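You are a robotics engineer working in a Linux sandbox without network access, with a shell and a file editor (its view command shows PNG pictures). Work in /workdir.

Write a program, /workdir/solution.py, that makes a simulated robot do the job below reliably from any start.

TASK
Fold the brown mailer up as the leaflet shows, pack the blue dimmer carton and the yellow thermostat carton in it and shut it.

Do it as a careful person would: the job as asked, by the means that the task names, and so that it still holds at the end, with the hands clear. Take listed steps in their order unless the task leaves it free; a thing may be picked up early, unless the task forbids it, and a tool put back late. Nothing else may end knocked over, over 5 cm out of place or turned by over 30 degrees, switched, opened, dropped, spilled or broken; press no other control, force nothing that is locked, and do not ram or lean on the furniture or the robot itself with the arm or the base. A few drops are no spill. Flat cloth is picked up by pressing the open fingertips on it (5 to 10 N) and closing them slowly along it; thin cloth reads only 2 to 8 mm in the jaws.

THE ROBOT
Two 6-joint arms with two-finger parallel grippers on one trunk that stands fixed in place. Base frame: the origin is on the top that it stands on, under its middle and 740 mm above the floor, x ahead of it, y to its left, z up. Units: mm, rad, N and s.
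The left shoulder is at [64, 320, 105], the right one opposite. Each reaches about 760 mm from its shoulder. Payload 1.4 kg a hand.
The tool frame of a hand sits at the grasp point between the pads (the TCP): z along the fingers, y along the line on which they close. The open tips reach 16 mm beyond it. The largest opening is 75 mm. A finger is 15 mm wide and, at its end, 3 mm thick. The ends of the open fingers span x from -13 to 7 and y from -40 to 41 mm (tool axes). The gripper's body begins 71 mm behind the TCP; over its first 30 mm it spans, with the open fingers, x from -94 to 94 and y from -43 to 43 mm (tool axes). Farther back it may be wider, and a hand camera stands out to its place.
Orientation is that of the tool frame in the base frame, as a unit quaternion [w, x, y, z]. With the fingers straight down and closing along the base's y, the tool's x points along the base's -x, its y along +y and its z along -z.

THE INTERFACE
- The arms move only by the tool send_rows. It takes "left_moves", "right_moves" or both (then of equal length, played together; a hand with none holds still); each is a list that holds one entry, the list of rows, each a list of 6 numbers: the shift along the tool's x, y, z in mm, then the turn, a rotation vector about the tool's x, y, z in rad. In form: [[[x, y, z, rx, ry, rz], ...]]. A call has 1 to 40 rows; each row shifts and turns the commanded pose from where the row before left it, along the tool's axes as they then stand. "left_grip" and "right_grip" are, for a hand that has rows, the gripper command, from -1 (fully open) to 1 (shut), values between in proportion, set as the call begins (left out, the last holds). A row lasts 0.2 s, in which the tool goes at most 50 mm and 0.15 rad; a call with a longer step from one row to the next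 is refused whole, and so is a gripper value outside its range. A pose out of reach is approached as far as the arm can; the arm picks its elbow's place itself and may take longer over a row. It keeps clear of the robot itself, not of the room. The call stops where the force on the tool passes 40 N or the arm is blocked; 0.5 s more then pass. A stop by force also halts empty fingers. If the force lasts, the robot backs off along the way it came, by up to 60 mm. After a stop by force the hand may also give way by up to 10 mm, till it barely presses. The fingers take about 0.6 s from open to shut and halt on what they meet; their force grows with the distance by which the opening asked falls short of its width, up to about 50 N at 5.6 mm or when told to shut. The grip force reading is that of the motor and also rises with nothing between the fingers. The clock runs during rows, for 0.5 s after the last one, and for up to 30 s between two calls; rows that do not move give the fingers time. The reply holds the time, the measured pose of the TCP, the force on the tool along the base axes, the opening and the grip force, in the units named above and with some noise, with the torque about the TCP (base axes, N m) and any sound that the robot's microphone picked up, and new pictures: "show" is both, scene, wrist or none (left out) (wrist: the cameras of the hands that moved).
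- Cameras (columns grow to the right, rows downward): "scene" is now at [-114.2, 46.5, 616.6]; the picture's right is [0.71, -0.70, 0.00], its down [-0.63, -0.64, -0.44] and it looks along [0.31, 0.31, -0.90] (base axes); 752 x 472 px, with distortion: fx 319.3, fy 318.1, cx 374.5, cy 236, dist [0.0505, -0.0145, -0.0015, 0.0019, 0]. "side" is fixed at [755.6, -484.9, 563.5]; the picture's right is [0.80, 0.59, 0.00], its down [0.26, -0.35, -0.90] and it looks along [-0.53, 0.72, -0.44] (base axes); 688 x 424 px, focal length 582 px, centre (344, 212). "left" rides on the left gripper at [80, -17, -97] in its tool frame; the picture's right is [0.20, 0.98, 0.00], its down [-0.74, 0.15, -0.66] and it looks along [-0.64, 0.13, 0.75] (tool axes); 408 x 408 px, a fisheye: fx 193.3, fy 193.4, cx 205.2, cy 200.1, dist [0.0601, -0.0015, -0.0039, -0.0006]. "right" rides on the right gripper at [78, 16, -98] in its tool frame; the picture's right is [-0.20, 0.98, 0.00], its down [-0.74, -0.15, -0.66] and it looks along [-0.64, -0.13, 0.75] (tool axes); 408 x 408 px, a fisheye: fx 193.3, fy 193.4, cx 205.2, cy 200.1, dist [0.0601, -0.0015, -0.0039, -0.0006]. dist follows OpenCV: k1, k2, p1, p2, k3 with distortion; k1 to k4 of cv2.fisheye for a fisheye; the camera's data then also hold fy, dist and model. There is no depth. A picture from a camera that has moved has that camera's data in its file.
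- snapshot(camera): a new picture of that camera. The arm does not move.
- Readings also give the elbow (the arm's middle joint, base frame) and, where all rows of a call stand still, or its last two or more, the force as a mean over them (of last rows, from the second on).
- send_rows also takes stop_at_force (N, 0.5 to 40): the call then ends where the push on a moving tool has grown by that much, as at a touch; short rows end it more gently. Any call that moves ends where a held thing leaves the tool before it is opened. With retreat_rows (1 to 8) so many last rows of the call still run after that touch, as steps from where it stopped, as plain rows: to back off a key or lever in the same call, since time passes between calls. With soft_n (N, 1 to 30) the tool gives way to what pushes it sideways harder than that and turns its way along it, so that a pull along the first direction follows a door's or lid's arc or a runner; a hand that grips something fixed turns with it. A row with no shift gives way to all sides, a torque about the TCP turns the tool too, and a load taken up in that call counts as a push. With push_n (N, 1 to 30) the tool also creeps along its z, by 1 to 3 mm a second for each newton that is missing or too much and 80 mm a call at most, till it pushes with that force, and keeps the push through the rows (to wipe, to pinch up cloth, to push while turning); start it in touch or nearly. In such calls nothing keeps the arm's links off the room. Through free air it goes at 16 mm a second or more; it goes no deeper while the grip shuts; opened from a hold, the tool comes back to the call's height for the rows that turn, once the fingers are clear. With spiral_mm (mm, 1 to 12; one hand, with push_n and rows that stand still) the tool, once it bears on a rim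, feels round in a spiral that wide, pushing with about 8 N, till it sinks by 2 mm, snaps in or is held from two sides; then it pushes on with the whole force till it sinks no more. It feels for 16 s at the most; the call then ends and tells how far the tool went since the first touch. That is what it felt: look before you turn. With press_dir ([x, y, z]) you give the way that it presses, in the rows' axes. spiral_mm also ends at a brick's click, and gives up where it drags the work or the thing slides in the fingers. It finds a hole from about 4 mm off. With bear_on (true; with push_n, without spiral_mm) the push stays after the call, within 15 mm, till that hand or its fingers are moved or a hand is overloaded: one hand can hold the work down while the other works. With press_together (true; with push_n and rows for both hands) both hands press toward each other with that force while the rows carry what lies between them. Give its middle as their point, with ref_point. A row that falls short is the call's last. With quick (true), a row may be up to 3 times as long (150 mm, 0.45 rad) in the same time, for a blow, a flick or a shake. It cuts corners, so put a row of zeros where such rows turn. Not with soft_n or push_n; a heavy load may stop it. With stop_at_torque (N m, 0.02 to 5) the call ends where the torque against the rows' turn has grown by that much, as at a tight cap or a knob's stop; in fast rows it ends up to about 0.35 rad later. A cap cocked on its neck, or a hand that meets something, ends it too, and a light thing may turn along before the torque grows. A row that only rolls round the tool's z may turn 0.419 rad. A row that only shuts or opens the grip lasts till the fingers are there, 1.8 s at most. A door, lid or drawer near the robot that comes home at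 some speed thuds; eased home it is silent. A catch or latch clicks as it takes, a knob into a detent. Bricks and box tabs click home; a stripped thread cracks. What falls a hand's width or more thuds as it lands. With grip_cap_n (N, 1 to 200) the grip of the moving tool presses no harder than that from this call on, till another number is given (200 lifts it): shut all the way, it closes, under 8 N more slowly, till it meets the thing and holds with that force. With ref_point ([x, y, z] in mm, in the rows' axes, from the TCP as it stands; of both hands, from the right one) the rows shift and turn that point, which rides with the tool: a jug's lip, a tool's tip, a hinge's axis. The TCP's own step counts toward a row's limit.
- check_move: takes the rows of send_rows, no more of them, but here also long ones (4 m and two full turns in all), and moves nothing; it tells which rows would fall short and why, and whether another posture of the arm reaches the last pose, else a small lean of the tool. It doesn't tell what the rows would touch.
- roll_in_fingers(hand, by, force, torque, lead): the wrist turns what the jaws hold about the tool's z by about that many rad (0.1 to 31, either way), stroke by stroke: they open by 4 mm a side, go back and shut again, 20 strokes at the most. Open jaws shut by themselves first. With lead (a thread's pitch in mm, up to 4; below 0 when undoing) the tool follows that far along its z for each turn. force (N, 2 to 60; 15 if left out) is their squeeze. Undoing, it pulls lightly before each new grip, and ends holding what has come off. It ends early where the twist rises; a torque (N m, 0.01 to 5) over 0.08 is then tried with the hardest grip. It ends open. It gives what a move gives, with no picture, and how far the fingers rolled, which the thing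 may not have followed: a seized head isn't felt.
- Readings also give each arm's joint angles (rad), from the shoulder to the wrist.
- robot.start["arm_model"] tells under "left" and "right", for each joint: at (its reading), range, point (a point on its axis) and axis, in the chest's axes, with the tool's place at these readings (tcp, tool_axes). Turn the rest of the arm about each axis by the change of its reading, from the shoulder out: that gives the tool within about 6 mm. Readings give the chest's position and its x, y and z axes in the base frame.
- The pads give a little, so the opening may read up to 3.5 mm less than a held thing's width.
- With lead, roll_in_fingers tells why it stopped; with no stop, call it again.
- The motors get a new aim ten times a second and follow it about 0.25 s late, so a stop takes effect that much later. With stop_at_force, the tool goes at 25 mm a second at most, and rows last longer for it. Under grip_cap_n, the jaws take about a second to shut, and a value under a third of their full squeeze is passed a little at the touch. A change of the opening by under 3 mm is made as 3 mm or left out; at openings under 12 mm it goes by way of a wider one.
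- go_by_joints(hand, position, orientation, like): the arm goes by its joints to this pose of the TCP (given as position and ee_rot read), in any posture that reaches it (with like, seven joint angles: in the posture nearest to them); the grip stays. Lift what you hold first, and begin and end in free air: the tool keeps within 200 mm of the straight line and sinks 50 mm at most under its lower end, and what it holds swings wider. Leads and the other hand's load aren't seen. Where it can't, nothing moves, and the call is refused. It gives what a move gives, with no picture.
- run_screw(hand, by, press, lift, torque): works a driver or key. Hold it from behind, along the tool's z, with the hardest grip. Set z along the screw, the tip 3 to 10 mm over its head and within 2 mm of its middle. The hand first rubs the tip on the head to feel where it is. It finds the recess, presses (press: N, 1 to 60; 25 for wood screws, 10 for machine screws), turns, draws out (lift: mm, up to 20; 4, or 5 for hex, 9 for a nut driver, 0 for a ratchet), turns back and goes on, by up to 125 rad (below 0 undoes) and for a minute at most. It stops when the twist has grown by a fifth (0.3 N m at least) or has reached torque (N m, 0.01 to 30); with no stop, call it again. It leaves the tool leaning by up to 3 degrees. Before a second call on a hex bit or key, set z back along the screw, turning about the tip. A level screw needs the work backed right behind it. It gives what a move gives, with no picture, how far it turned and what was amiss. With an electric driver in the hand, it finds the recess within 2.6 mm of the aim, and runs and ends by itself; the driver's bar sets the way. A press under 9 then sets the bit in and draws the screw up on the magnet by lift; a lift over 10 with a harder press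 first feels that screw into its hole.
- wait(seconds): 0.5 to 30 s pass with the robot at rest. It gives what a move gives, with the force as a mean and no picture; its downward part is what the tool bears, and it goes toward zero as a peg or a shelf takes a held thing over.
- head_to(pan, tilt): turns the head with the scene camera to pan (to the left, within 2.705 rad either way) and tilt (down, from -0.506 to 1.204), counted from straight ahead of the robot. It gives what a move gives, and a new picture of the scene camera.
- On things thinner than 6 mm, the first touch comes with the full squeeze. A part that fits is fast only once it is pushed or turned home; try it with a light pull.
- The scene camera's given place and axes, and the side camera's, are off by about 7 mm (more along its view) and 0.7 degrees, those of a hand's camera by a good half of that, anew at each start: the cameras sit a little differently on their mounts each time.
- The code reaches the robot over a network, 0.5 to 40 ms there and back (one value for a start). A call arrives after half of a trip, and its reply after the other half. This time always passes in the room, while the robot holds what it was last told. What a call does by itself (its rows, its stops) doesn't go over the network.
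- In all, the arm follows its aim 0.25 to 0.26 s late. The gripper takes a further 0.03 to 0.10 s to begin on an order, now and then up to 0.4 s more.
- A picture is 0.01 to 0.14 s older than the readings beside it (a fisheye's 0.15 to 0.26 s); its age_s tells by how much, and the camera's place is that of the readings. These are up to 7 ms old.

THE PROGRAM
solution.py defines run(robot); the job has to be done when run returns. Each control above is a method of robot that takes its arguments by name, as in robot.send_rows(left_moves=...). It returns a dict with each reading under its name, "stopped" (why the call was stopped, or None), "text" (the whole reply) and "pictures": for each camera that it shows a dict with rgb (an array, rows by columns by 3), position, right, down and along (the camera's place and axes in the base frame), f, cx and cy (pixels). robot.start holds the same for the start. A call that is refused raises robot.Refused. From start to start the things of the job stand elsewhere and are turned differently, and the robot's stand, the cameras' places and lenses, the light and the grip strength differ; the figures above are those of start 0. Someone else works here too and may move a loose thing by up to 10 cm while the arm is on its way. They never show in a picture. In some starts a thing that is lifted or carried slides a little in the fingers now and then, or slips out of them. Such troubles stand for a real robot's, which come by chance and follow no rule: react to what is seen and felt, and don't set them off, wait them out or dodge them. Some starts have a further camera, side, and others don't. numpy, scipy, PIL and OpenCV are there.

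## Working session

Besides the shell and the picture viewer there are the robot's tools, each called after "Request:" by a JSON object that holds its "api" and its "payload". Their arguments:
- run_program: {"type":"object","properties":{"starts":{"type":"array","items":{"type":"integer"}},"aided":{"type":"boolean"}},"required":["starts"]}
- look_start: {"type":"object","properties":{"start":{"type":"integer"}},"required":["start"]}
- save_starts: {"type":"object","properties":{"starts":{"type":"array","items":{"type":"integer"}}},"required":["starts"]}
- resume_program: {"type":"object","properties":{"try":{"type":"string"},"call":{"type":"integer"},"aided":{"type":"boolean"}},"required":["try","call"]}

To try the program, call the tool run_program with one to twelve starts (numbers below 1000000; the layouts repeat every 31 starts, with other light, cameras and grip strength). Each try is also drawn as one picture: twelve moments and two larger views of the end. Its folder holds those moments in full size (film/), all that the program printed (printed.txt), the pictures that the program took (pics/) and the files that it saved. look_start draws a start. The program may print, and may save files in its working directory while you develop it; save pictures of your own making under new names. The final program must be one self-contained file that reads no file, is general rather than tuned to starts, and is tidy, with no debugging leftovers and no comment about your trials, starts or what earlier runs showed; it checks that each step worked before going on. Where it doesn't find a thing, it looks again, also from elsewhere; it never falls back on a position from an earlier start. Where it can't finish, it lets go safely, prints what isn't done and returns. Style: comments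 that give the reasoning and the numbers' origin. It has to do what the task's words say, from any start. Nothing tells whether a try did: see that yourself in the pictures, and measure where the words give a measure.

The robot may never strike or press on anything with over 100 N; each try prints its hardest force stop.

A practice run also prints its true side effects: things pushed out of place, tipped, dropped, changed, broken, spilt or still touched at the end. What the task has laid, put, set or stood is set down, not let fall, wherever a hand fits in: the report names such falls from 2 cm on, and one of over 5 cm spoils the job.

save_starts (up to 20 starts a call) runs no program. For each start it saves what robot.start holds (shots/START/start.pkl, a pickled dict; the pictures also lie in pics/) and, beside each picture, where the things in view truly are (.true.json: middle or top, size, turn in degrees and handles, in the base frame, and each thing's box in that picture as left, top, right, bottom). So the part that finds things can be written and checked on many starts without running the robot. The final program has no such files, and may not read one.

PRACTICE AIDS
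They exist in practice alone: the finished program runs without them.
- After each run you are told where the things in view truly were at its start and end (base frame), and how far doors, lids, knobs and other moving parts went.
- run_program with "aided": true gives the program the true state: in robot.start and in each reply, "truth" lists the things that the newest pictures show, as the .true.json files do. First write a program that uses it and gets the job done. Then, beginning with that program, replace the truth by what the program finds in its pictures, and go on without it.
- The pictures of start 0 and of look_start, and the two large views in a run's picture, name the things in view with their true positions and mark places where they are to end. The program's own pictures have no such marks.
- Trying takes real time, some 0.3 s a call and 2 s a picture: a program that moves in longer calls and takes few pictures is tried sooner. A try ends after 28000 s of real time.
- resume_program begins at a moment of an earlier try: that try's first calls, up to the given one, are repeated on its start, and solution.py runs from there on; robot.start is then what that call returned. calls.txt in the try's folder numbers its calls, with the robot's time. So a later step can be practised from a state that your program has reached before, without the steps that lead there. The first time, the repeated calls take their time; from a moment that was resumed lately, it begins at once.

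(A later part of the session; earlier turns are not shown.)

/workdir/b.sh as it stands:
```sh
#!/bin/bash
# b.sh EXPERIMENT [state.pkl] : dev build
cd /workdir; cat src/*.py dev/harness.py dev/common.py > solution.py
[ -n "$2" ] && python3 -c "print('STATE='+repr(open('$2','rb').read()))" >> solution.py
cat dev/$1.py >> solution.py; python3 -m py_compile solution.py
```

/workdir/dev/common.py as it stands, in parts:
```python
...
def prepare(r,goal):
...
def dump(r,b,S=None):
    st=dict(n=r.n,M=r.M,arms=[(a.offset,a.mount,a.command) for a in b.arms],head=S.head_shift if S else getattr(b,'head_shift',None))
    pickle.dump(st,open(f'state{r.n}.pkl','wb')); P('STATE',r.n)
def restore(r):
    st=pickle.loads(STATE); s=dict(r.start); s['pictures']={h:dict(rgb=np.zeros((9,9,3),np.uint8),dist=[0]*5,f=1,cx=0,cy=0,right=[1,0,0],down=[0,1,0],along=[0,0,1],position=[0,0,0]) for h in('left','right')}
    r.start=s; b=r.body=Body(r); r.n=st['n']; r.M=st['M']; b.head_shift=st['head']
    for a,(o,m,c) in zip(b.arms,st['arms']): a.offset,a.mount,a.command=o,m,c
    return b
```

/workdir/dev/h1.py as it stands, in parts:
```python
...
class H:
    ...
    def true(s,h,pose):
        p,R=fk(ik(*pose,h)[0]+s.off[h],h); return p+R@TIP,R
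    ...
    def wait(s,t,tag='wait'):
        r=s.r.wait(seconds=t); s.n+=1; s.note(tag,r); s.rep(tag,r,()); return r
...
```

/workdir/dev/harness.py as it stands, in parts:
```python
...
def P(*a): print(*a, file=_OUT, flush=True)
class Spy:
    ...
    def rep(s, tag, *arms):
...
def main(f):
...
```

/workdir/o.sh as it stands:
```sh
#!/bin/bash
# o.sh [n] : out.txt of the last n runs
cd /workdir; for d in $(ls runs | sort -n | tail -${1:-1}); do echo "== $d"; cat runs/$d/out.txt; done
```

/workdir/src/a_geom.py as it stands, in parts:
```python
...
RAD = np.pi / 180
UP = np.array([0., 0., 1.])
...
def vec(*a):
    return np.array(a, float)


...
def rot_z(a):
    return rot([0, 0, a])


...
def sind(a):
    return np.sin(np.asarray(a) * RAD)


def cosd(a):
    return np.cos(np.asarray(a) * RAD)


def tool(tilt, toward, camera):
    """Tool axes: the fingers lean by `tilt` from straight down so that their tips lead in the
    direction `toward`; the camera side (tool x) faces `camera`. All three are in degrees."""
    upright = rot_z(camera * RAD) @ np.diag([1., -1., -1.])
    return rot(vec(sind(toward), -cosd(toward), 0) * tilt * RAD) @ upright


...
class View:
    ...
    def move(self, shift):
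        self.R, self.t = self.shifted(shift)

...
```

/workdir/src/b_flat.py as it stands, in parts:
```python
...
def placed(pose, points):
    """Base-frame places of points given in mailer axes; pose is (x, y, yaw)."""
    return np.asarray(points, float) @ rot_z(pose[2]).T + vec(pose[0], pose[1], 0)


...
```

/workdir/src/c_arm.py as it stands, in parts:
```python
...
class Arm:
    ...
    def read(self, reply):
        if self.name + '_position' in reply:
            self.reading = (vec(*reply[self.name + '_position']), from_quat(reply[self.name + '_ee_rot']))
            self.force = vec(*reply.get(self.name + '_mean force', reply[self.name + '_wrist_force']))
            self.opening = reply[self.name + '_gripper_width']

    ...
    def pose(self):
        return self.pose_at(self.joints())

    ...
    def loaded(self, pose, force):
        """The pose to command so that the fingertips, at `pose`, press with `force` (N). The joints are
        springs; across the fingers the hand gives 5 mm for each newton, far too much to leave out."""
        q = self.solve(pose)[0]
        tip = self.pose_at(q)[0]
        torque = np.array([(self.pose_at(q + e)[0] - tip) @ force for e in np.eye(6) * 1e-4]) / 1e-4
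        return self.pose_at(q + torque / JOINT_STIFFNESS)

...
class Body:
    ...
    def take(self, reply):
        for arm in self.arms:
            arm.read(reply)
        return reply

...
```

View /workdir/start0/pics/000_scene.png

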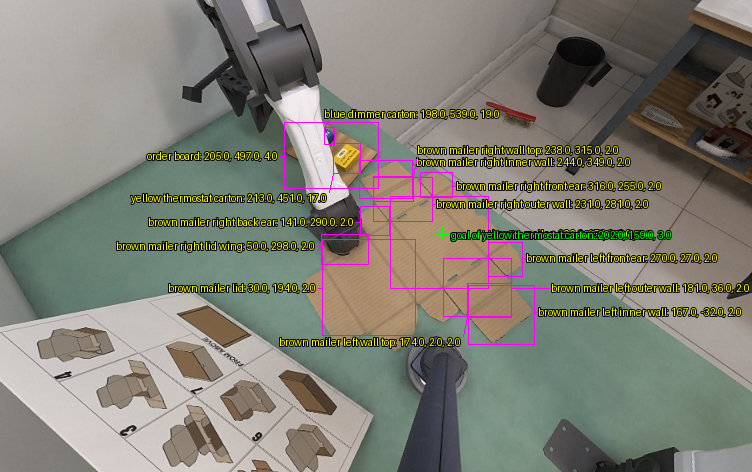

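```bash
cd /workdir && cat shots/0/pics/000_scene.true.json | python3 -c "
import json,sys
d=json.load(sys.stdin)
for t in d['things']: print(t)
print({k:v for k,v in d.items() if k!='things'})"; ls runs/016_start8 runs/016_start8/film; cat runs/016_start8/out.txt; cat dev/x3b.py; ls tmp pics
```

```text
{'name': 'brown mailer', 'centre': [206.0, 159.0, 2.0], 'size': [186.0, 118.0, 3.0], 'yaw': 79.0, 'tilt': 0, 'foot_top_z': [0.0, 3.0], 'box': [390, 196, 488, 288]}
{'name': 'blue dimmer carton', 'centre': [198.0, 539.0, 19.0], 'size': [75.0, 50.0, 22.0], 'yaw': -170.0, 'tilt': 0, 'foot_top_z': [8.0, 30.0], 'box': [324, 127, 334, 144]}
{'name': 'brown mailer inside', 'top': [202.0, 159.0, 3.0], 'size': [142.0, 91.0], 'yaw': 79.0}
{'name': 'yellow thermostat carton', 'centre': [213.0, 451.0, 17.0], 'size': [62.0, 42.0, 18.0], 'yaw': -170.0, 'tilt': 0, 'foot_top_z': [8.0, 26.0], 'box': [333, 143, 360, 173]}
{'name': 'order board', 'centre': [205.0, 497.0, 4.0], 'size': [130.0, 190.0, 8.0], 'yaw': -170.0, 'tilt': 0, 'foot_top_z': [0.0, 8.0], 'box': [284, 122, 378, 188]}
{'name': 'brown mailer right inner wall', 'centre': [244.0, 349.0, 2.0], 'handles': [[249.0, 372.0, 2.0]], 'moves': 'turns', 'axis': [0.98, -0.2, 0.0], 'pivot': [238.0, 318.0, 2.0], 'now': 0.0, 'shut_open': [90.0, 0.0], 'box': [359, 160, 412, 198]}
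{'name': 'brown mailer right lid wing', 'centre': [50.0, 298.0, 2.0], 'handles': [[43.0, 322.0, 2.0]], 'moves': 'turns', 'axis': [0.98, -0.2, 0.0], 'pivot': [48.0, 274.0, 2.0], 'now': 0.0, 'shut_open': [90.0, 0.0], 'box': [321, 234, 368, 264]}
{'name': 'brown mailer right back ear', 'centre': [141.0, 290.0, 2.0], 'handles': [[149.0, 310.0, 2.0]], 'moves': 'turns', 'axis': [0.98, -0.2, 0.0], 'pivot': [134.0, 265.0, 2.0], 'now': 0.0, 'shut_open': [90.0, 0.0], 'box': [360, 206, 389, 235]}
{'name': 'brown mailer right wall top', 'centre': [238.0, 315.0, 2.0], 'moves': 'turns', 'axis': [0.98, -0.2, 0.0], 'pivot': [237.0, 312.0, 2.0], 'now': 0.0, 'shut_open': [90.0, 0.0], 'box': [373, 176, 413, 201]}
{'name': 'brown mailer left front ear', 'centre': [270.0, 27.0, 2.0], 'handles': [[262.0, 7.0, 2.0]], 'moves': 'turns', 'axis': [-0.98, 0.2, 0.0], 'pivot': [277.0, 52.0, 2.0], 'now': -0.0, 'shut_open': [90.0, 0.0], 'box': [488, 242, 522, 276]}
{'name': 'brown mailer left inner wall', 'centre': [167.0, -32.0, 2.0], 'handles': [[162.0, -54.0, 2.0]], 'moves': 'turns', 'axis': [-0.98, 0.2, 0.0], 'pivot': [173.0, -1.0, 2.0], 'now': 0.0, 'shut_open': [90.0, 0.0], 'box': [468, 285, 534, 344]}
{'name': 'brown mailer right outer wall', 'centre': [231.0, 281.0, 2.0], 'moves': 'turns', 'axis': [0.98, -0.2, 0.0], 'pivot': [224.0, 250.0, 2.0], 'now': -0.0, 'shut_open': [90.0, 0.0], 'box': [373, 177, 432, 221]}
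{'name': 'brown mailer left wall top', 'centre': [174.0, 2.0, 2.0], 'moves': 'turns', 'axis': [-0.98, 0.2, 0.0], 'pivot': [175.0, 5.0, 2.0], 'now': 0.0, 'shut_open': [90.0, 0.0], 'box': [467, 283, 511, 317]}
{'name': 'brown mailer left outer wall', 'centre': [181.0, 36.0, 2.0], 'moves': 'turns', 'axis': [-0.98, 0.2, 0.0], 'pivot': [187.0, 67.0, 2.0], 'now': -0.0, 'shut_open': [90.0, 0.0], 'box': [443, 258, 511, 316]}
{'name': 'brown mailer right front ear', 'centre': [316.0, 255.0, 2.0], 'handles': [[317.0, 276.0, 2.0]], 'moves': 'turns', 'axis': [0.98, -0.2, 0.0], 'pivot': [313.0, 229.0, 2.0], 'now': -0.0, 'shut_open': [90.0, 0.0], 'box': [420, 172, 452, 197]}
{'name': 'brown mailer lid', 'centre': [30.0, 194.0, 2.0], 'moves': 'turns', 'axis': [0.2, 0.98, 0.0], 'pivot': [86.0, 183.0, 2.0], 'now': -0.0, 'shut_open': [90.0, 0.0], 'box': [322, 239, 415, 335]}
{'time_s': 0.0}
runs/016_start8:
calls.txt
film
film.png
log.pkl
out.txt
pics
printed.txt
solution.py
state80.pkl

runs/016_start8/film:
00_0s.png
01_11s.png
02_29s.png
03_40s.png
04_53s.png
05_64s.png
06_82s.png
07_93s.png
08_103s.png
09_117s.png
10_144s.png
11_154s.png
scene True
left 3
[ 0.2 -0.1  0.2 -6.1 -0.6 -1. ] [-0. -0.  0. -0. -0.  0.] [26.1 -4.3 -0.1  0.5 -0.1 -3.4] [26.1  2.2  0. ]
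right 3
[-2.5 -0.1  0.2 -6.1 -0.7 -1.2] [-3.   0.4  0.3  0.5 -0.8 -4.5] [ 12.6   0.4   0.    0.6   0.  -11.9] [18.1 -6.3 -2.4]
  !! call 18 : right hand out of reach, approached as far as the arm can: row 2 (row 2: the arm would meet the robot's body; short by 8.0 mm and 0.0 rad)
  !! call 19 : right hand out of reach, approached as far as the arm can: row 1 (row 1: the arm would meet the robot's body; short by 3.0 mm and 0.0 rad)
  !! call 20 : left hand out of reach, approached as far as the arm can: row 7 (row 7: the arm would meet the robot's body; short by 6.0 mm and 0.0 rad)
20 drag: l [ 77.3 -32.4   1.4] e[0. 0. 0.] F[ 1.4 -3.3  9. ] w0 r [-127.8   72.7    2.9] e[0. 0. 0.] F[2.2 3.  2.4] w0 | M[231.0, 130.0] 102.0 t0 
25 drag: l [63.4 19.3  2.2] e[ 14.6 -11.9   9.2] F[ 0.6 -6.6 12.8] w0 r [-189.9   88.9    0. ] e[-8.1 15.2  7. ] F[2.1 1.8 2.1] w0 | M[249.0, 56.0] 149.0 t0 
30 drag: l [ 51.5 -25.6   3.1] e[-9.4 14.5 10.1] F[-4.2 -2.5  8.7] w0 r [-78.2 158.3   2.3] e[15.8 23.   9.3] F[ 6.1  1.1 10.6] w0 | M[248.0, 38.0] -171.0 t0 
35 drag: l [ -8.9 -53.    3. ] e[ 7.4 18.9 10. ] F[-3.5  1.7 10.7] w0 r [ 61.4 159.8   2.1] e[35.7  0.7  9.1] F[ 6.  -5.  10.9] w0 | M[231.0, 24.0] -119.0 t0 
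40 drag: l [-92.5  -7.2   2.1] e[ 6.9 22.5  9.1] F[-3.   4.8 10.1] w0 r [127.   83.7   0.9] e[ 30.3 -12.3   7.9] F[ 1.5 -3.5  7.7] w0 | M[233.0, 0.0] -98.0 t0 
45 drag: l [-108.5   16.7    1.8] e[11.5 22.1  8.8] F[-1.2  5.   9.2] w0 r [132.2  51.5   0.7] e[ 32.6 -14.1   7.7] F[ 3.  -5.4  7.8] w0 | M[233.0, -1.0] -96.0 t0 
50 drag: l [-112.3   20.     1.8] e[ 9.6 20.7  8.8] F[-2.2  4.8 10.4] w0 r [132.4  49.    0.4] e[ 32.1 -12.5   7.4] F[ 2.8 -3.5  8.2] w0 | M[233.0, -2.0] -95.0 t0 
scene True
left 5
[-2.4  0.   0.2 -6.1 -0.8 -1. ] [-3.1  0.5  0.3  0.5 -0.8 -4.5] [ 13.7   1.2   1.1   0.4   0.2 -12.4] [13.9 -6.9 -3. ]
right 6
[-2.8  0.1  0.1 -6.2 -0.9 -1.2] [-3.1  0.1  0.7  0.5 -0.8 -4.3] [ 12.1   1.2   1.1   0.3   0.2 -13.2] [11.9 -8.8 -3.2]
STATE 80
calls 80 t 153.9 cpu 3
def ex(r):
    b,S=prepare(r,vec(230,0,-90*RAD))
    tr=[vec(219,135,94*RAD),r.pose()]
    for arm in b.arms:
      for mode in (0,1):
        def f(x,raw=False):
            out=[]
            for a_,q,given,k,R,t,w in S.looks:
                if a_ is arm:
                    A,a=arm.camera_at(q,x[:6]*RAD); e=np.r_[a+x[6:9]*mode-placed(tr[k],t),rotvec(A@(rot_z(tr[k][2])@R).T)*200]; out.append(e if raw else w@e)
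            return np.array(out) if raw else np.r_[np.concatenate(out),x/30]
        o=least_squares(f,np.zeros(9)); P(arm.name,mode,o.cost,o.x,f(o.x,True).std(0),f(o.x,True).mean(0))
    P(r.start['arm_model']['left']['point'][0],r.start['arm_model']['right']['point'][0],r.start['chest position'],r.start['chest axes'])
    for e in r.log[:30:6]:
        for a in b.arms:
            x=e['reply']
            if a.name+'_joint angles' in x:
                q=np.array(x[a.name+'_joint angles'])[[0,1,3,4,5,6]]-[0,0,0,0,np.pi/2,0]; q*=[-1,1,1,1,-1,-1] if a.side<0 else 1
                P(forward(q,a.shoulder)[0]-x[a.name+'_position'])
run=main(ex)
pics:

tmp:
a.png
b.png
cal.pkl
cal1.py
cal2.py
cal3.py
dry.py
fing.py
fing2.py
g.py
g2.py
geo.py
kfit.py
log.pkl
m0.png
m1.png
out.txt
rep.py
s.png
state80.pkl
t.py
tab.py
top.py
```

```bash
cd /workdir && ls shots/2/pics shots/22/pics runs/003_start22/pics | head -40; python3 - <<'E'
import cv2,numpy as np
im=cv2.imread('shots/22/pics/000_scene.png'); print(im.shape)
cv2.imwrite('tmp/s.png',cv2.resize(im,None,fx=2,fy=2,interpolation=cv2.INTER_CUBIC))
E
```

```text
runs/003_start22/pics:
000_left.json
000_left.png
000_right.json
000_right.png
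000_scene.json
000_scene.png
000_side.json
000_side.png

shots/2/pics:
000_left.json
000_left.png
000_left.true.json
000_right.json
000_right.png
000_right.true.json
000_scene.json
000_scene.png
000_scene.true.json
000_side.json
000_side.png
000_side.true.json

shots/22/pics:
000_left.json
000_left.png
000_left.true.json
000_right.json
000_right.png
000_right.true.json
000_scene.json
000_scene.png
000_scene.true.json
000_side.json
000_side.png
000_side.true.json
(472, 752, 3)
```

View /workdir/tmp/s.png

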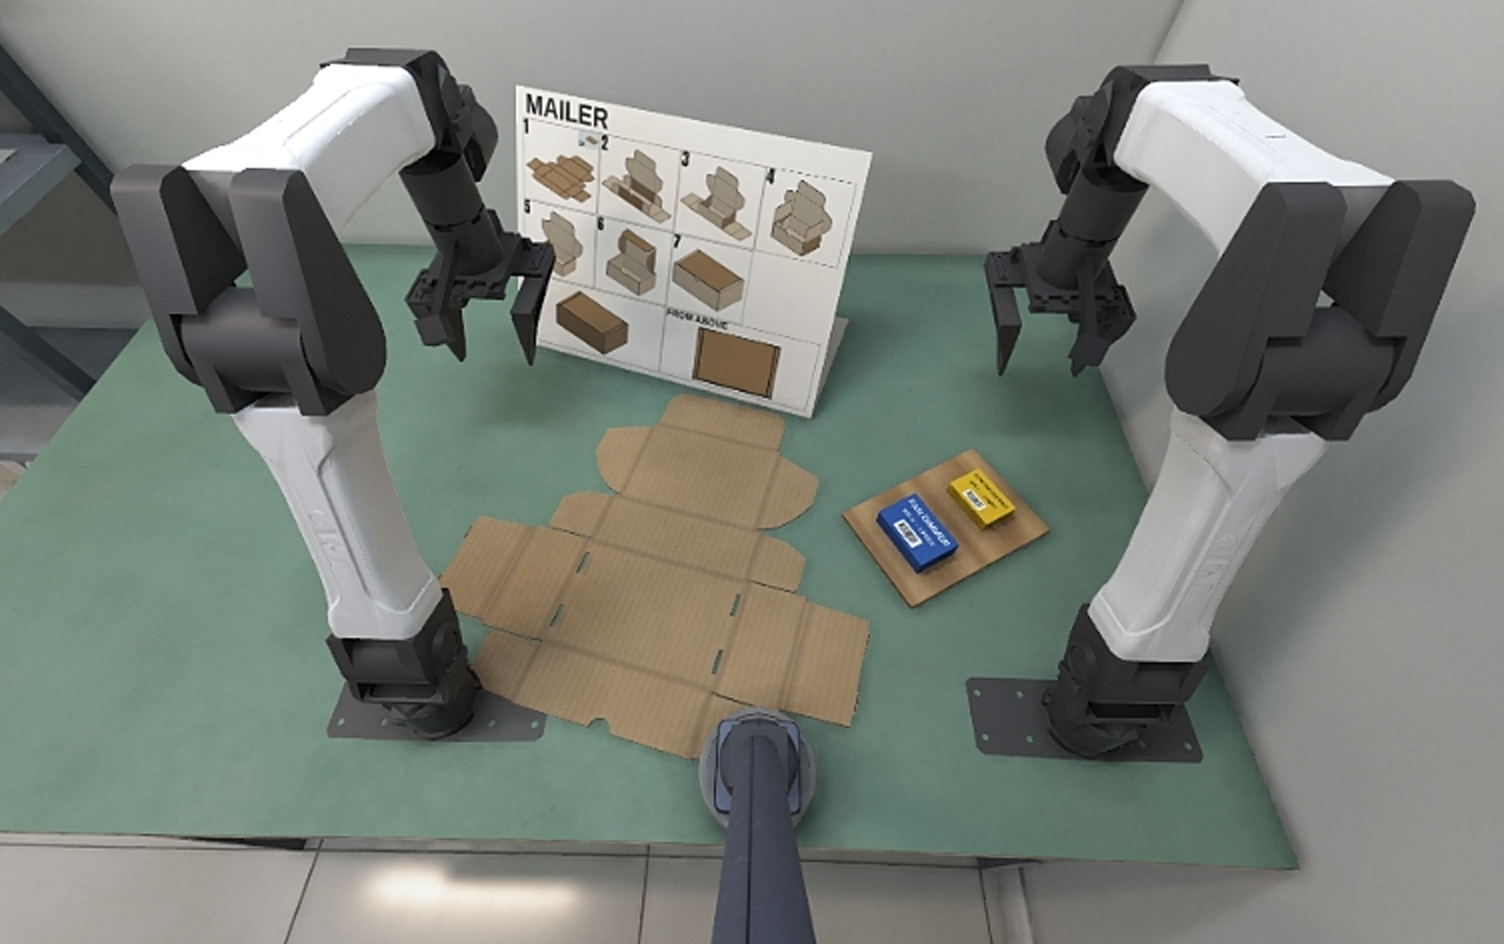

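```bash
cd /workdir && cat tmp/tab.py | head -40; python3 - <<'E'
import pickle,json,numpy as np
s=pickle.load(open('shots/0/start.pkl','rb'))
print(s.keys())
print({k:np.round(v,2).tolist() if k!='range' else np.round(v,2).tolist() for k,v in s['arm_model']['right'].items()})
for i in range(31):
    T={t['name']:t for f in ('scene','side','left','right') for t in (json.load(open(f'shots/{i}/pics/000_{f}.true.json'))['things'] if __import__('os').path.exists(f'shots/{i}/pics/000_{f}.true.json') else [])}
    s=pickle.load(open(f'shots/{i}/start.pkl','rb'))
    g=lambda n:(T[n]['centre'][:2],T[n].get('yaw')) if n in T else None
    print(i,g('brown mailer'),g('order board'),[ (n,g(n)) for n in T if 'mailer ' not in n and n not in('brown mailer','order board') and 'carton' not in n or 'leaf' in n],'side' in s['pictures'])
E
```

```text
import json,pickle,numpy as np,glob
for s in range(31):
    T={}
    for f in glob.glob(f'shots/{s}/pics/*.true.json'):
        for t in json.load(open(f))['things']: T[t['name']]=t
    d=pickle.load(open(f'shots/{s}/start.pkl','rb'))
    m=T['brown mailer']
    ins=T['brown mailer inside']
    g=lambda n:(T[n]['centre'][:2],T[n]['size'],T[n]['yaw']) if n in T else None
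    print(s,m['centre'],m['size'],m['yaw'],'B',g('blue dimmer carton'),'Y',g('yellow thermostat carton'),len(d['pictures']), d['arm_model']['left']['point'][0], len(T))
names=set()
for f in glob.glob(f'shots/*/pics/*.true.json'):
    for t in json.load(open(f))['things']: names.add(t['name'])
print(names)
dict_keys(['stopped', 'text', 't', 'left_position', 'left_ee_rot', 'left_wrist_force', 'left_moment', 'left_gripper_width', 'left_gripper_force', 'left_joint angles', 'left_elbow', 'right_position', 'right_ee_rot', 'right_wrist_force', 'right_moment', 'right_gripper_width', 'right_gripper_force', 'right_joint angles', 'right_elbow', 'chest position', 'chest axes', 'head pan, tilt', 'pictures', 'arm_model'])Traceback (most recent call last):
  File "<stdin>", line 4, in <module>
    return _wrapfunc(a, 'round', decimals=decimals, out=out)
    return _wrapit(obj, method, *args, **kwds)
    result = getattr(arr, method)(*args, **kwds)
numpy._core._exceptions._UFuncOutputCastingError: Cannot cast ufunc 'multiply' output from dtype('float64') to dtype('bool') with casting rule 'same_kind'
```

```bash
cd /workdir && python3 - <<'E'
import pickle,json,numpy as np,os
s=pickle.load(open('shots/0/start.pkl','rb'))
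print(s['arm_model']['right'])
for i in range(31):
    T={t['name']:t for f in ('scene','side','left','right') for t in (json.load(open(f'shots/{i}/pics/000_{f}.true.json'))['things'] if os.path.exists(f'shots/{i}/pics/000_{f}.true.json') else [])}
    s=pickle.load(open(f'shots/{i}/start.pkl','rb'))
    g=lambda n:'%d,%d,%d'%(*T[n]['centre'][:2],T[n].get('yaw')) if n in T else None
    print(i,g('brown mailer'),g('order board'),'S' if 'side' in s['pictures'] else '',end=' | ')
E
cat tmp/top.py
```

```text
{'at': [0.00716, 0.46286, 0.0, 1.2816, 1.42768, 1.56451, 0.0082], 'range': [[-2.58309, 3.01942], [-1.53589, 2.05949], [0.0, 0.0], [0.03491, 3.05433], [-1.53589, 1.53589], [0.03491, 3.10669], [-2.05949, 2.05949]], 'point': [[60.0, -300.0, -40.9], [80.0, -299.8, 0.0], [80.0, -299.8, 0.0], [197.9, -299.0, 236.3], [449.5, -297.2, 253.0], [486.8, -296.9, 177.9], [446.2, -297.0, 143.8]], 'axis': [[0.0, 0.0, 1.0], [-0.0072, 1.0, 0.0], [0.0, 0.0, 0.0], [-0.0072, 1.0, 0.0], [-0.0072, 1.0, 0.0], [-0.9995, -0.0072, 0.0304], [-0.0305, 0.0061, -0.9995]], 'slides': [False, False, False, False, False, False, False], 'tcp': [398.2, -296.2, 14.2], 'tool_axes': [[-0.9995, 0.001, 0.0305], [0.0012, 1.0, 0.0061], [-0.0305, 0.0061, -0.9995]]}
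0 206,159,79 205,497,-170 S | 1 220,180,104 206,564,142 S | 2 145,-9,-97 297,-394,162 S | 3 200,-86,121 220,241,-86 S | 4 177,-83,110 240,221,122 S | 5 211,176,97 212,571,123 S | 6 277,204,112 None S | 7 251,238,75 None S | 8 219,135,94 220,497,48 S | 9 236,184,98 None S | 10 235,169,83 None S | 11 239,215,95 None S | 12 190,-124,121 236,205,22 S | 13 244,-86,125 235,206,77 S | 14 229,222,94 None S | 15 178,-177,59 420,79,-125 S | 16 268,198,60 None S | 17 255,191,64 186,537,-142 S | 18 258,191,67 None S | 19 212,154,80 169,514,-178 S | 20 279,241,75 None S | 21 280,204,60 None S | 22 154,117,-105 266,-206,-150 S | 23 261,-120,70 231,227,167 S | 24 263,214,70 None S | 25 231,165,88 None S | 26 261,207,111 None S | 27 246,-106,86 247,209,109 S | 28 263,229,116 None S | 29 228,201,98 208,533,-180 S | 30 260,-157,57 250,214,65 S | import sys;sys.path.insert(0,'dev')
from h1 import *
ims=[]
for s in range(31):
    d=pickle.load(open(f'shots/{s}/start.pkl','rb'));p=d['pictures']['scene']
    xs=np.arange(600,-250,-4.);ys=np.arange(750,-550,-4.);Y,X=np.meshgrid(ys,xs)
    uv=proj(p,np.stack([X,Y,0*X],-1)).astype(np.float32)
    im=cv2.remap(cv2.GaussianBlur(p['rgb'],(0,0),.8),uv[...,0],uv[...,1],cv2.INTER_LINEAR)[:,:,::-1].copy()
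    for x,y in((0,0),(60,300),(60,-300),(250,0)): cv2.circle(im,(int((750-y)/4),int((600-x)/4)),2,(0,0,255),-1)
    cv2.putText(im,str(s),(3,15),0,.6,(0,255,255),2);ims.append(im)
ims+=[ims[0]*0]*4
cv2.imwrite('tmp/a.png',np.vstack([np.hstack(ims[r*5:r*5+5]) for r in range(7)]))
```

```bash
cd /workdir && python3 tmp/top.py && python3 -c "
import cv2; im=cv2.imread('tmp/a.png'); print(im.shape)"
```

```text
(1491, 1625, 3)
```

View /workdir/tmp/a.png

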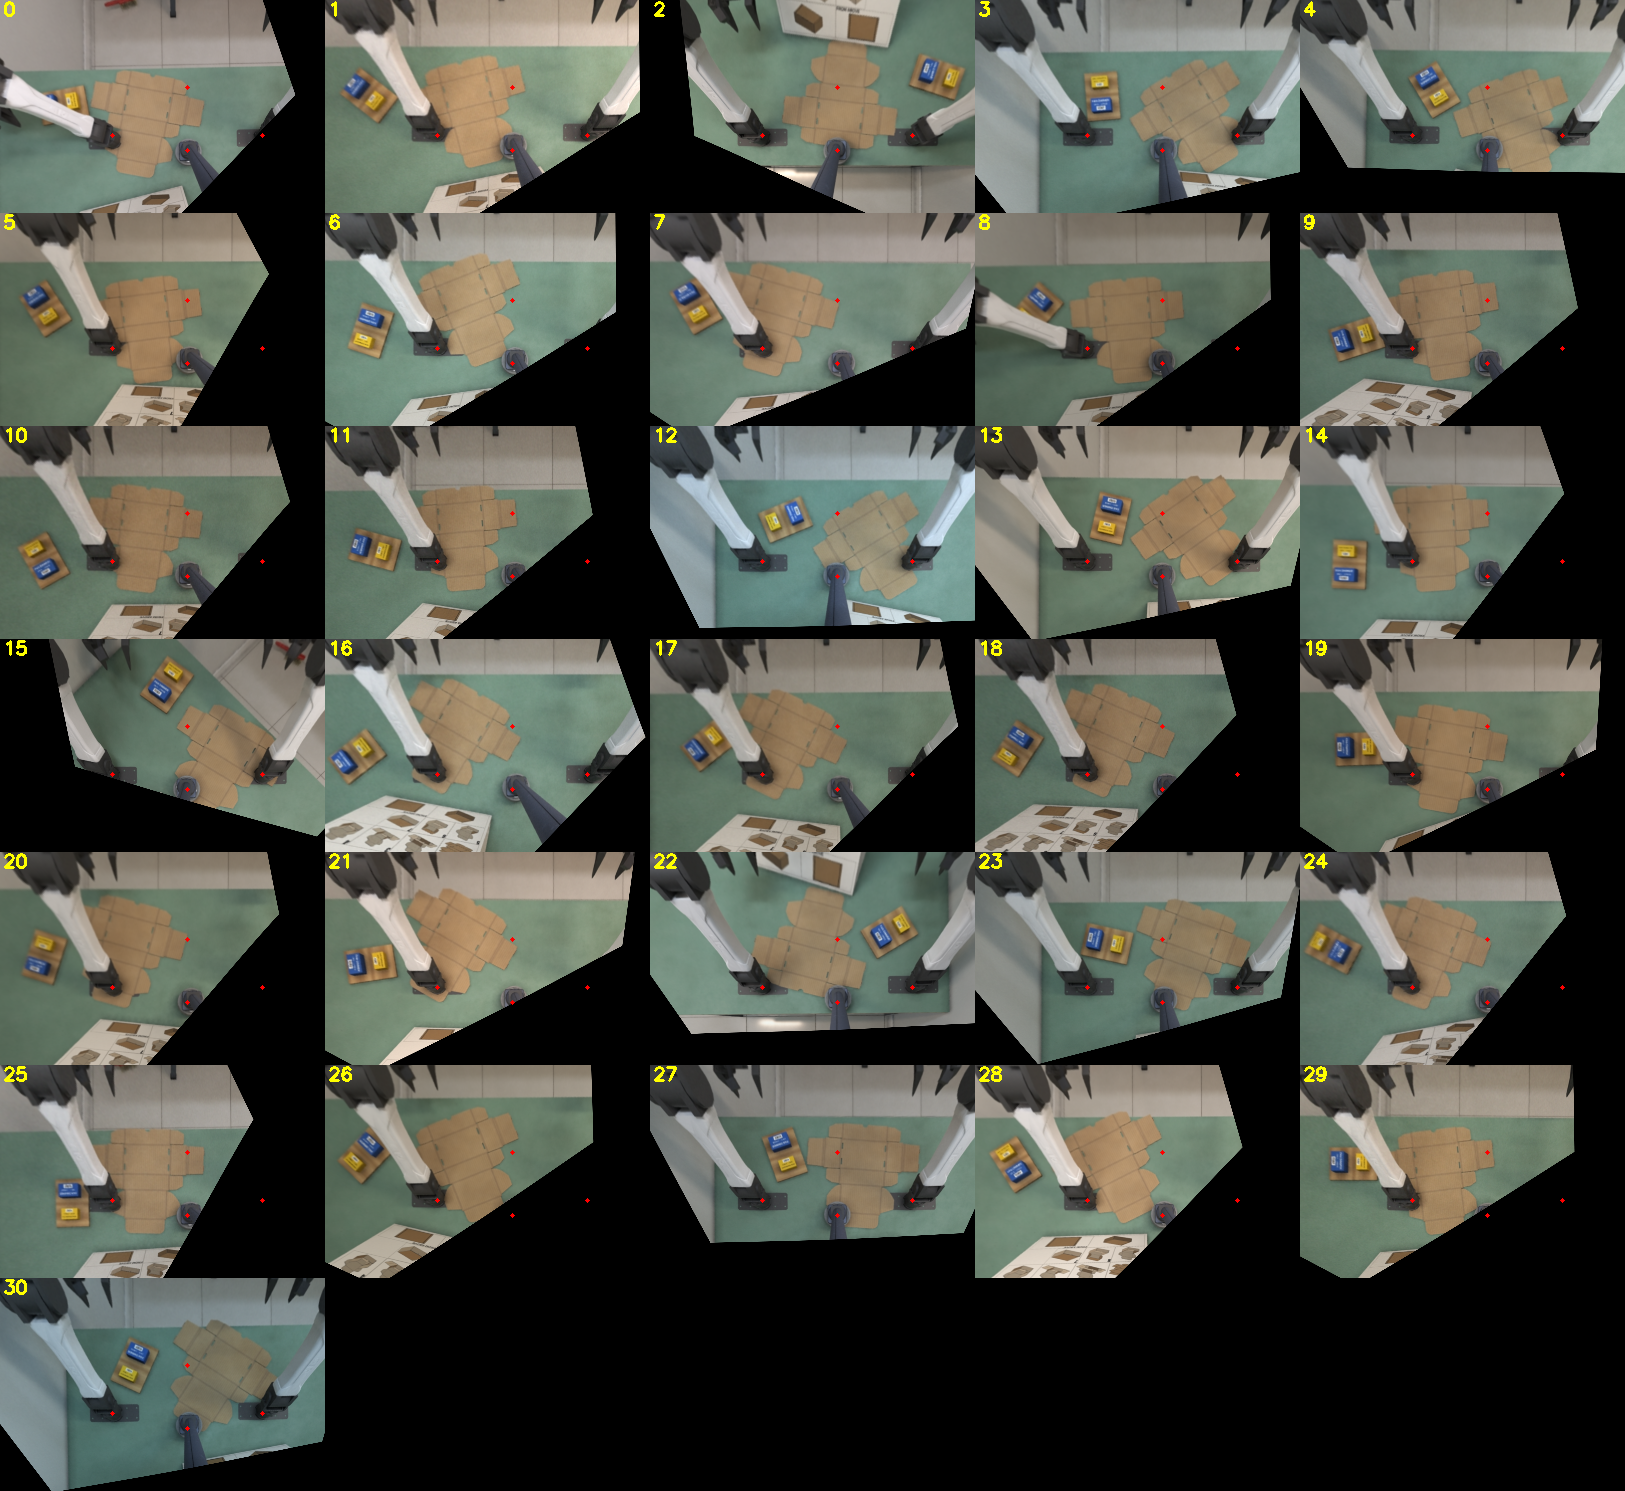

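```bash
cd /workdir
python3 - <<'E'
import re
s=open('dev/common.py').read()
s=s.replace("head=S.head_shift if S else getattr(b,'head_shift',None))","head=S.head_shift if S else getattr(b,'head_shift',None),m=S.poses[-1] if S else b.m)")
s=s.replace("b.head_shift=st['head']","b.head_shift=st['head']; b.m=st['m']")
s+='''
def at(m,point,tilt,toward,camera):
    return placed(m,point), rot_z(m[2])@tool(tilt,toward,camera)
def lower(pose,width):
    """pose whose lower fingertip (middle of its end) is at pose's point"""
    p,R=pose; y=R[:,1]*np.sign(R[2,1]); return p+y*(width/2+1.5)-R[:,0]*1,R
def shots(b,*cams):
    for c in cams: b.robot.snapshot(camera=c)
'''
open('dev/common.py','w').write(s)
E
cat > dev/x4.py <<'E'
def ex(r):
    b,S=prepare(r,vec(235,0,180*RAD))
    b.take(r.wait(seconds=.5)); dump(r,b,S); P(r.pose(),S.poses[-1])
run=main(ex)
E
./b.sh x4 && N=3 python3 tmp/dry.py 8
```

```text
[219.  135.    1.6] [219.  135.    1.6]
calls 80 t 0.0 cpu 2
```

Request:
{"api": "run_program", "payload": {"starts": [8], "aided": true}}

```text
start 8: the program ran to its end; ended at 151 s after 80 calls; force stops 0; side effects: none; picture: runs/017_start8/film.png
truly, at the start (base frame, mm): brown mailer middle [219.0, 135.0, 2.0], turned 94.0 degrees; blue dimmer carton middle [252.0, 468.0, 19.0], turned 48.0 degrees; brown mailer inside top [215.0, 135.0, 3.0], turned 94.0 degrees; yellow thermostat carton middle [185.0, 528.0, 17.0], turned 48.0 degrees; order board middle [220.0, 497.0, 4.0], turned 48.0 degrees; brown mailer left inner wall middle [233.0, -59.0, 2.0], turned to 0.0 degrees (shut 90.0, open 0.0); brown mailer left wall top middle [230.0, -25.0, 2.0], turned to 0.0 degrees (shut 90.0, open 0.0); brown mailer left front ear middle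 [316.0, 25.0, 2.0], turned to -0.0 degrees (shut 90.0, open 0.0); brown mailer left outer wall middle [228.0, 10.0, 2.0], turned to -0.0 degrees (shut 90.0, open 0.0); brown mailer right inner wall middle [205.0, 328.0, 2.0], turned to 0.0 degrees (shut 90.0, open 0.0); brown mailer right wall top middle [207.0, 294.0, 2.0], turned to 0.0 degrees (shut 90.0, open 0.0); brown mailer left back ear middle [138.0, 12.0, 2.0], turned to 0.0 degrees (shut 90.0, open 0.0); brown mailer right back ear middle [122.0, 244.0, 2.0], turned to 0.0 degrees (shut 90.0, open 0.0); brown mailer right outer wall middle [210.0, 259.0, 2.0], turned to -0.0 degrees (shut 90.0, open 0.0)
truly, at the end (base frame, mm): brown mailer middle [235.0, -3.0, 2.0], turned 175.0 degrees; blue dimmer carton middle [252.0, 468.0, 19.0], turned 48.0 degrees; brown mailer inside top [235.0, -7.0, 3.0], turned 175.0 degrees; yellow thermostat carton middle [185.0, 528.0, 17.0], turned 48.0 degrees; order board middle [220.0, 497.0, 4.0], turned 48.0 degrees; brown mailer tuck flap middle [212.0, -267.0, 2.0], turned to 0.5 degrees (shut 90.0, open 0.0); brown mailer lid middle [220.0, -182.0, 2.0], turned to 0.0 degrees (shut 90.0, open 0.0); brown mailer left lid wing middle [325.0, -192.0, 2.0], turned to 0.3 degrees (shut 90.0, open 0.0); brown mailer right lid wing middle [115.0, -174.0, 2.0], turned to 0.2 degrees (shut 90.0, open 0.0); brown mailer back wall middle [227.0, -94.0, 2.0], turned to -0.0 degrees (shut 90.0, open 0.0); brown mailer front wall middle [243.0, 87.0, 2.0], turned to 0.0 degrees (shut 90.0, open 0.0); brown mailer right front ear middle [127.0, 95.0, 2.0], turned to 0.2 degrees (shut 90.0, open 0.0); brown mailer left back ear middle [343.0, -102.0, 2.0], turned to 0.3 degrees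 (shut 90.0, open 0.0); brown mailer right back ear middle [112.0, -82.0, 2.0], turned to 0.2 degrees (shut 90.0, open 0.0); brown mailer left front ear middle [358.0, 76.0, 2.0], turned to 0.1 degrees (shut 90.0, open 0.0); brown mailer right outer wall middle [110.0, 7.0, 2.0], turned to 0.1 degrees (shut 90.0, open 0.0)
truly, parts that move: brown mailer left inner wall turns from 90 (shut) to 0 (open) degrees: 0 at the start, 0 to 0 on the way, 0 at the end; brown mailer left wall top turns from 90 (shut) to 0 (open) degrees: 0 at the start, 0 to 0.3 on the way, 0.2 at the end; brown mailer left front ear turns from 90 (shut) to 0 (open) degrees: -0 at the start, -0 to 0.1 on the way, 0.1 at the end; brown mailer left outer wall turns from 90 (shut) to 0 (open) degrees: -0 at the start, -0 to 0.1 on the way, 0 at the end; brown mailer right inner wall turns from 90 (shut) to 0 (open) degrees: 0 at the start, 0 to 0 on the way, 0 at the end; brown mailer right wall top turns from 90 (shut) to 0 (open) degrees: 0 at the start, 0 to 0 on the way, 0 at the end; brown mailer left back ear turns from 90 (shut) to 0 (open) degrees: 0 at the start, 0 to 0.3 on the way, 0.3 at the end; brown mailer right back ear turns from 90 (shut) to 0 (open) degrees: 0 at the start, 0 to 0.2 on the way, 0.2 at the end
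```

```bash
cd /workdir && tail -5 runs/017_start8/out.txt; cat > dev/x5.py <<'E'
def ex(r):
    b=restore(r); L,R=b.arms; m=b.m; W=rot_z(m[2])
    def look(t): 
        b.take(r.wait(seconds=.5)); shots(b,'side','scene'); r.rep(t,L,R)
    hold=at(m,[0,-25,5],50,90,0)
    b.move({L:(hold[0]+40*UP,hold[1]),R:lower(at(m,[0,300,40],15,-90,0),75)},swing=True,grip={L:0,R:75})
    b.move({L:hold,R:lower(at(m,[0,299,0],15,-90,0),75)},step=5)
    look('touch')
    b.move({L:L.loaded(hold,W@vec(0,4,-22))},step=8); look('hold')
    def edge(a,f): 
        d=vec(0,cosd(a),sind(a))
        return R.loaded(lower(at(m,vec(0,236.2,0)+d*55.3,15,-90,0),75),-W@d*f-UP*(a==0)*1.5)
    b.move({R:edge(0,4)},step=5); look('push')
    b.move({R:[edge(a,4) for a in (10,20,30)]},step=15); look('30')
    b.move({R:[edge(a,3) for a in (40,50)]},step=15); look('50')
    b.move({R:[edge(a,2) for a in (60,70)]},step=15); look('70')
    dump(r,b)
run=main(ex)
E
./b.sh x5 runs/017_start8/state80.pkl && N=10 python3 tmp/dry.py 8 235 -3 175
```

```text
right 6
[  0.3   0.3   0.1  -6.2  -1.   -1.1 -26.2  -0.6   0.3] [-0.1 -0.4 -0.   1.5 -0.8 -4.4  6.3  1.9 -6.3] [ 0.9 -6.  -0.5  0.4 -0.3 -2.7] [1.9 1.5 0.2]
STATE 80
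[235.   -3.    3.1] [236.9  -1.5   3.1]
calls 80 t 151.2 cpu 5
85 touch: l [ 177.4 -286.1   -8.1] e[ 179.  -259.5  -13.1] F[ 0.3 -0.3  0.6] w0 r [-136.2  134.5   20.7] e[-132.6 -125.2   10.6] F[-0.2  0.2  0.2] w75 | M[235.0, -3.0] 175.0 t0 
89 hold: l [ 208.8 -334.2  -67.9] e[ 187.7 -262.4   -4.6] F[ 0.3 -0.3  0.6] w0 r [-136.2  134.5   20.7] e[-132.6 -125.2   10.6] F[-0.2  0.2  0.2] w75 | M[235.0, -3.0] 175.0 t0 
93 push: l [ 208.8 -334.2  -67.9] e[ 187.7 -262.4   -4.6] F[ 0.3 -0.3  0.6] w0 r [-136.   114.5   24.9] e[-132.  -125.    12.4] F[-0.2  0.2  0.2] w75 | M[235.0, -3.0] 175.0 t0 
97 30: l [ 208.8 -334.2  -67.9] e[ 187.7 -262.4   -4.6] F[ 0.3 -0.3  0.6] w0 r [-141.6  111.5   51.1] e[-137.1 -123.    12.2] F[-0.2  0.2  0.2] w75 | M[235.0, -3.0] 175.0 t0 
101 50: l [ 208.8 -334.2  -67.9] e[ 187.7 -262.4   -4.6] F[ 0.3 -0.3  0.6] w0 r [-144.   105.7   64.2] e[-139.4 -122.1   12.7] F[-0.2  0.2  0.2] w75 | M[235.0, -3.0] 175.0 t0 
105 70: l [ 208.8 -334.2  -67.9] e[ 187.7 -262.4   -4.6] F[ 0.3 -0.3  0.6] w0 r [-144.6   93.7   74.2] e[-140.5 -121.5   13.9] F[-0.2  0.2  0.2] w75 | M[235.0, -3.0] 175.0 t0 
STATE 105
calls 105 t 0.0 cpu 0
```

Request:
{"api": "resume_program", "payload": {"try": "017_start8", "call": 80, "aided": true}}

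```text
start 8: the program ran to its end; ended at 173 s after 25 calls; force stops 0; side effects: spares box is still touched; picture: runs/018_start8/film.png
truly, at the start (base frame, mm): brown mailer middle [219.0, 135.0, 2.0], turned 94.0 degrees; blue dimmer carton middle [252.0, 468.0, 19.0], turned 48.0 degrees; brown mailer inside top [215.0, 135.0, 3.0], turned 94.0 degrees; yellow thermostat carton middle [185.0, 528.0, 17.0], turned 48.0 degrees; order board middle [220.0, 497.0, 4.0], turned 48.0 degrees; brown mailer left inner wall middle [233.0, -59.0, 2.0], turned to 0.0 degrees (shut 90.0, open 0.0); brown mailer left wall top middle [230.0, -25.0, 2.0], turned to 0.0 degrees (shut 90.0, open 0.0); brown mailer left front ear middle [316.0, 25.0, 2.0], turned to -0.0 degrees (shut 90.0, open 0.0); brown mailer left outer wall middle [228.0, 10.0, 2.0], turned to -0.0 degrees (shut 90.0, open 0.0); brown mailer right inner wall middle [205.0, 328.0, 2.0], turned to 0.0 degrees (shut 90.0, open 0.0); brown mailer right wall top middle [207.0, 294.0, 2.0], turned to 0.0 degrees (shut 90.0, open 0.0); brown mailer left back ear middle [138.0, 12.0, 2.0], turned to 0.0 degrees (shut 90.0, open 0.0); brown mailer right back ear middle [122.0, 244.0, 2.0], turned to 0.0 degrees (shut 90.0, open 0.0); brown mailer right outer wall middle [210.0, 259.0, 2.0], turned to -0.0 degrees (shut 90.0, open 0.0)
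truly, at the end (base frame, mm): brown mailer middle [235.0, -4.0, 2.0], turned 175.0 degrees; blue dimmer carton middle [252.0, 468.0, 19.0], turned 48.0 degrees; brown mailer inside top [235.0, -7.0, 3.0], turned 175.0 degrees; yellow thermostat carton middle [185.0, 528.0, 17.0], turned 48.0 degrees; brown mailer front wall middle [242.0, 86.0, 2.0], turned to 0.0 degrees (shut 90.0, open 0.0); brown mailer lid middle [220.0, -182.0, 2.0], turned to -0.0 degrees (shut 90.0, open 0.0); brown mailer tuck flap middle [212.0, -267.0, 2.0], turned to 0.5 degrees (shut 90.0, open 0.0); brown mailer right front ear middle [127.0, 95.0, 2.0], turned to 0.2 degrees (shut 90.0, open 0.0); brown mailer left front ear middle [358.0, 76.0, 2.0], turned to 0.1 degrees (shut 90.0, open 0.0); brown mailer back wall middle [227.0, -94.0, 2.0], turned to -0.0 degrees (shut 90.0, open 0.0); brown mailer right outer wall middle [110.0, 7.0, 2.0], turned to 0.0 degrees (shut 90.0, open 0.0); brown mailer left outer wall middle [359.0, -14.0, 2.0], turned to 0.0 degrees (shut 90.0, open 0.0); brown mailer left lid wing middle [325.0, -192.0, 2.0], turned to 0.3 degrees (shut 90.0, open 0.0); brown mailer right lid wing middle [115.0, -174.0, 2.0], turned to 0.2 degrees (shut 90.0, open 0.0); brown mailer right wall top middle [76.0, 10.0, 2.0], turned to 0.0 degrees (shut 90.0, open 0.0); brown mailer left wall top middle [394.0, -17.0, 2.0], turned to 0.2 degrees (shut 90.0, open 0.0)
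truly, parts that move: brown mailer left inner wall turns from 90 (shut) to 0 (open) degrees: 0 at the start, 0 to 0 on the way, 0 at the end; brown mailer left wall top turns from 90 (shut) to 0 (open) degrees: 0 at the start, 0 to 0.3 on the way, 0.2 at the end; brown mailer left front ear turns from 90 (shut) to 0 (open) degrees: -0 at the start, -0 to 0.1 on the way, 0.1 at the end; brown mailer left outer wall turns from 90 (shut) to 0 (open) degrees: -0 at the start, -0 to 0.1 on the way, 0 at the end; brown mailer right inner wall turns from 90 (shut) to 0 (open) degrees: 0 at the start, 0 to 0 on the way, 0 at the end; brown mailer right wall top turns from 90 (shut) to 0 (open) degrees: 0 at the start, 0 to 0 on the way, 0 at the end; brown mailer left back ear turns from 90 (shut) to 0 (open) degrees: 0 at the start, 0 to 0.3 on the way, 0.3 at the end; brown mailer right back ear turns from 90 (shut) to 0 (open) degrees: 0 at the start, 0 to 0.2 on the way, 0.2 at the end
```

```bash
cd /workdir && ./o.sh; python3 dev/sheet.py L side 1 999 300 1500
```

```text
== 018_start8
85 touch: l [ -1.8 -25.    3.6] e[-0.1  1.6 -1.4] F[-0.   0.1  1.1] w0 r [ -4.9 260.2  11. ] e[-1.3  0.5  0.9] F[-0.4  0.8  1.1] w75 | M[235.0, -3.0] 175.0 t0 
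89 hold: l [ -0.7 -29.5  -4.9] e[-21.9  42.3  58.4] F[ 2.4 -3.3 21. ] w0 r [ -4.8 260.2  10.9] e[-1.2  0.6  0.8] F[-0.2  0.6  0.8] w75 | M[235.0, -3.0] 175.0 t0 
93 push: l [ -0.8 -29.4  -4.8] e[-22.   42.4  58.6] F[ 2.  -3.7 21. ] w0 r [ -4.2 240.7  13.1] e[-0.3  1.2  0.7] F[0.1 0.8 0.3] w75 | M[235.0, -3.0] 175.0 t0 
97 30: l [ -0.8 -29.4  -4.7] e[-22.   42.4  58.7] F[ 2.1 -3.3 21.1] w0 r [ -5.8 234.   37.3] e[-1.3 -0.5 -1.6] F[-0.1  0.5 -1. ] w75 | M[235.0, -3.0] 175.0 t0 
101 50: l [ -0.8 -29.3  -4.7] e[-22.   42.5  58.7] F[ 1.8 -3.3 20.8] w0 r [ -5.5 227.4  50.7] e[-0.9 -0.4 -0.8] F[-0.4  0.3 -1.6] w75 | M[235.0, -3.0] 175.0 t0 
105 70: l [ -0.8 -30.3  -4.6] e[-22.1  42.4  58.8] F[ 1.9 -3.5 21. ] w0 r [ -4.5 214.1  58.8] e[-0.5 -0.2 -1.6] F[ 0.1  0.9 -1.5] w75 | M[235.0, -4.0] 175.0 t0 
STATE 105
calls 105 t 172.8 cpu 0
6
```

View /workdir/tmp/s.png

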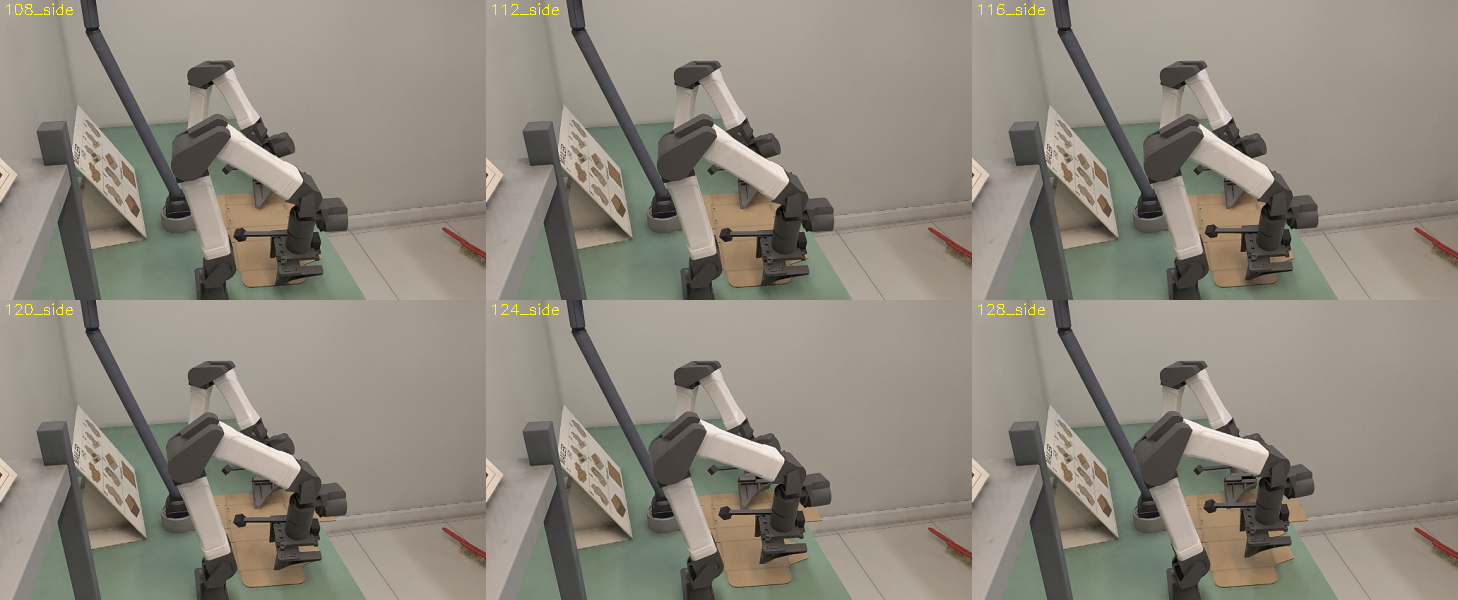

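```bash
cd /workdir && cat > dev/x5.py <<'E'
def ex(r):
    b=restore(r); L,R=b.arms; m=b.m; W=rot_z(m[2])
    def look(t,*c): 
        b.take(r.wait(seconds=.5)); shots(b,'scene',*c); r.rep(t,R)
    hold=at(m,[0,-25,5],50,90,0)
    b.move({L:(hold[0]+40*UP,hold[1]),R:lower(at(m,[0,303,40],15,-90,0),75)},swing=True,grip={L:0,R:75})
    b.move({L:hold,R:R.loaded(lower(at(m,[0,303,0],15,-90,0),75),-4*UP)},step=5)
    b.move({L:L.loaded(hold,W@vec(0,4,-22))},step=8); look('hold')
    def edge(a,f): 
        d=vec(0,cosd(a),sind(a))
        return R.loaded(lower(at(m,vec(0,236.2,0)+d*55.3,15,-90,0),75),-W@d*f-UP*(a==0)*5)
    b.move({R:edge(0,6)},step=5); look('push')
    b.move({R:[edge(a,4) for a in (10,20,30)]},step=15); look('30','side')
    b.move({R:[edge(a,3) for a in (40,50)]},step=15); look('50','side')
    b.move({R:[edge(a,2) for a in (60,70)]},step=15); look('70','side')
    dump(r,b)
run=main(ex)
E
./b.sh x5 runs/017_start8/state80.pkl
```

```text
(no output)
```

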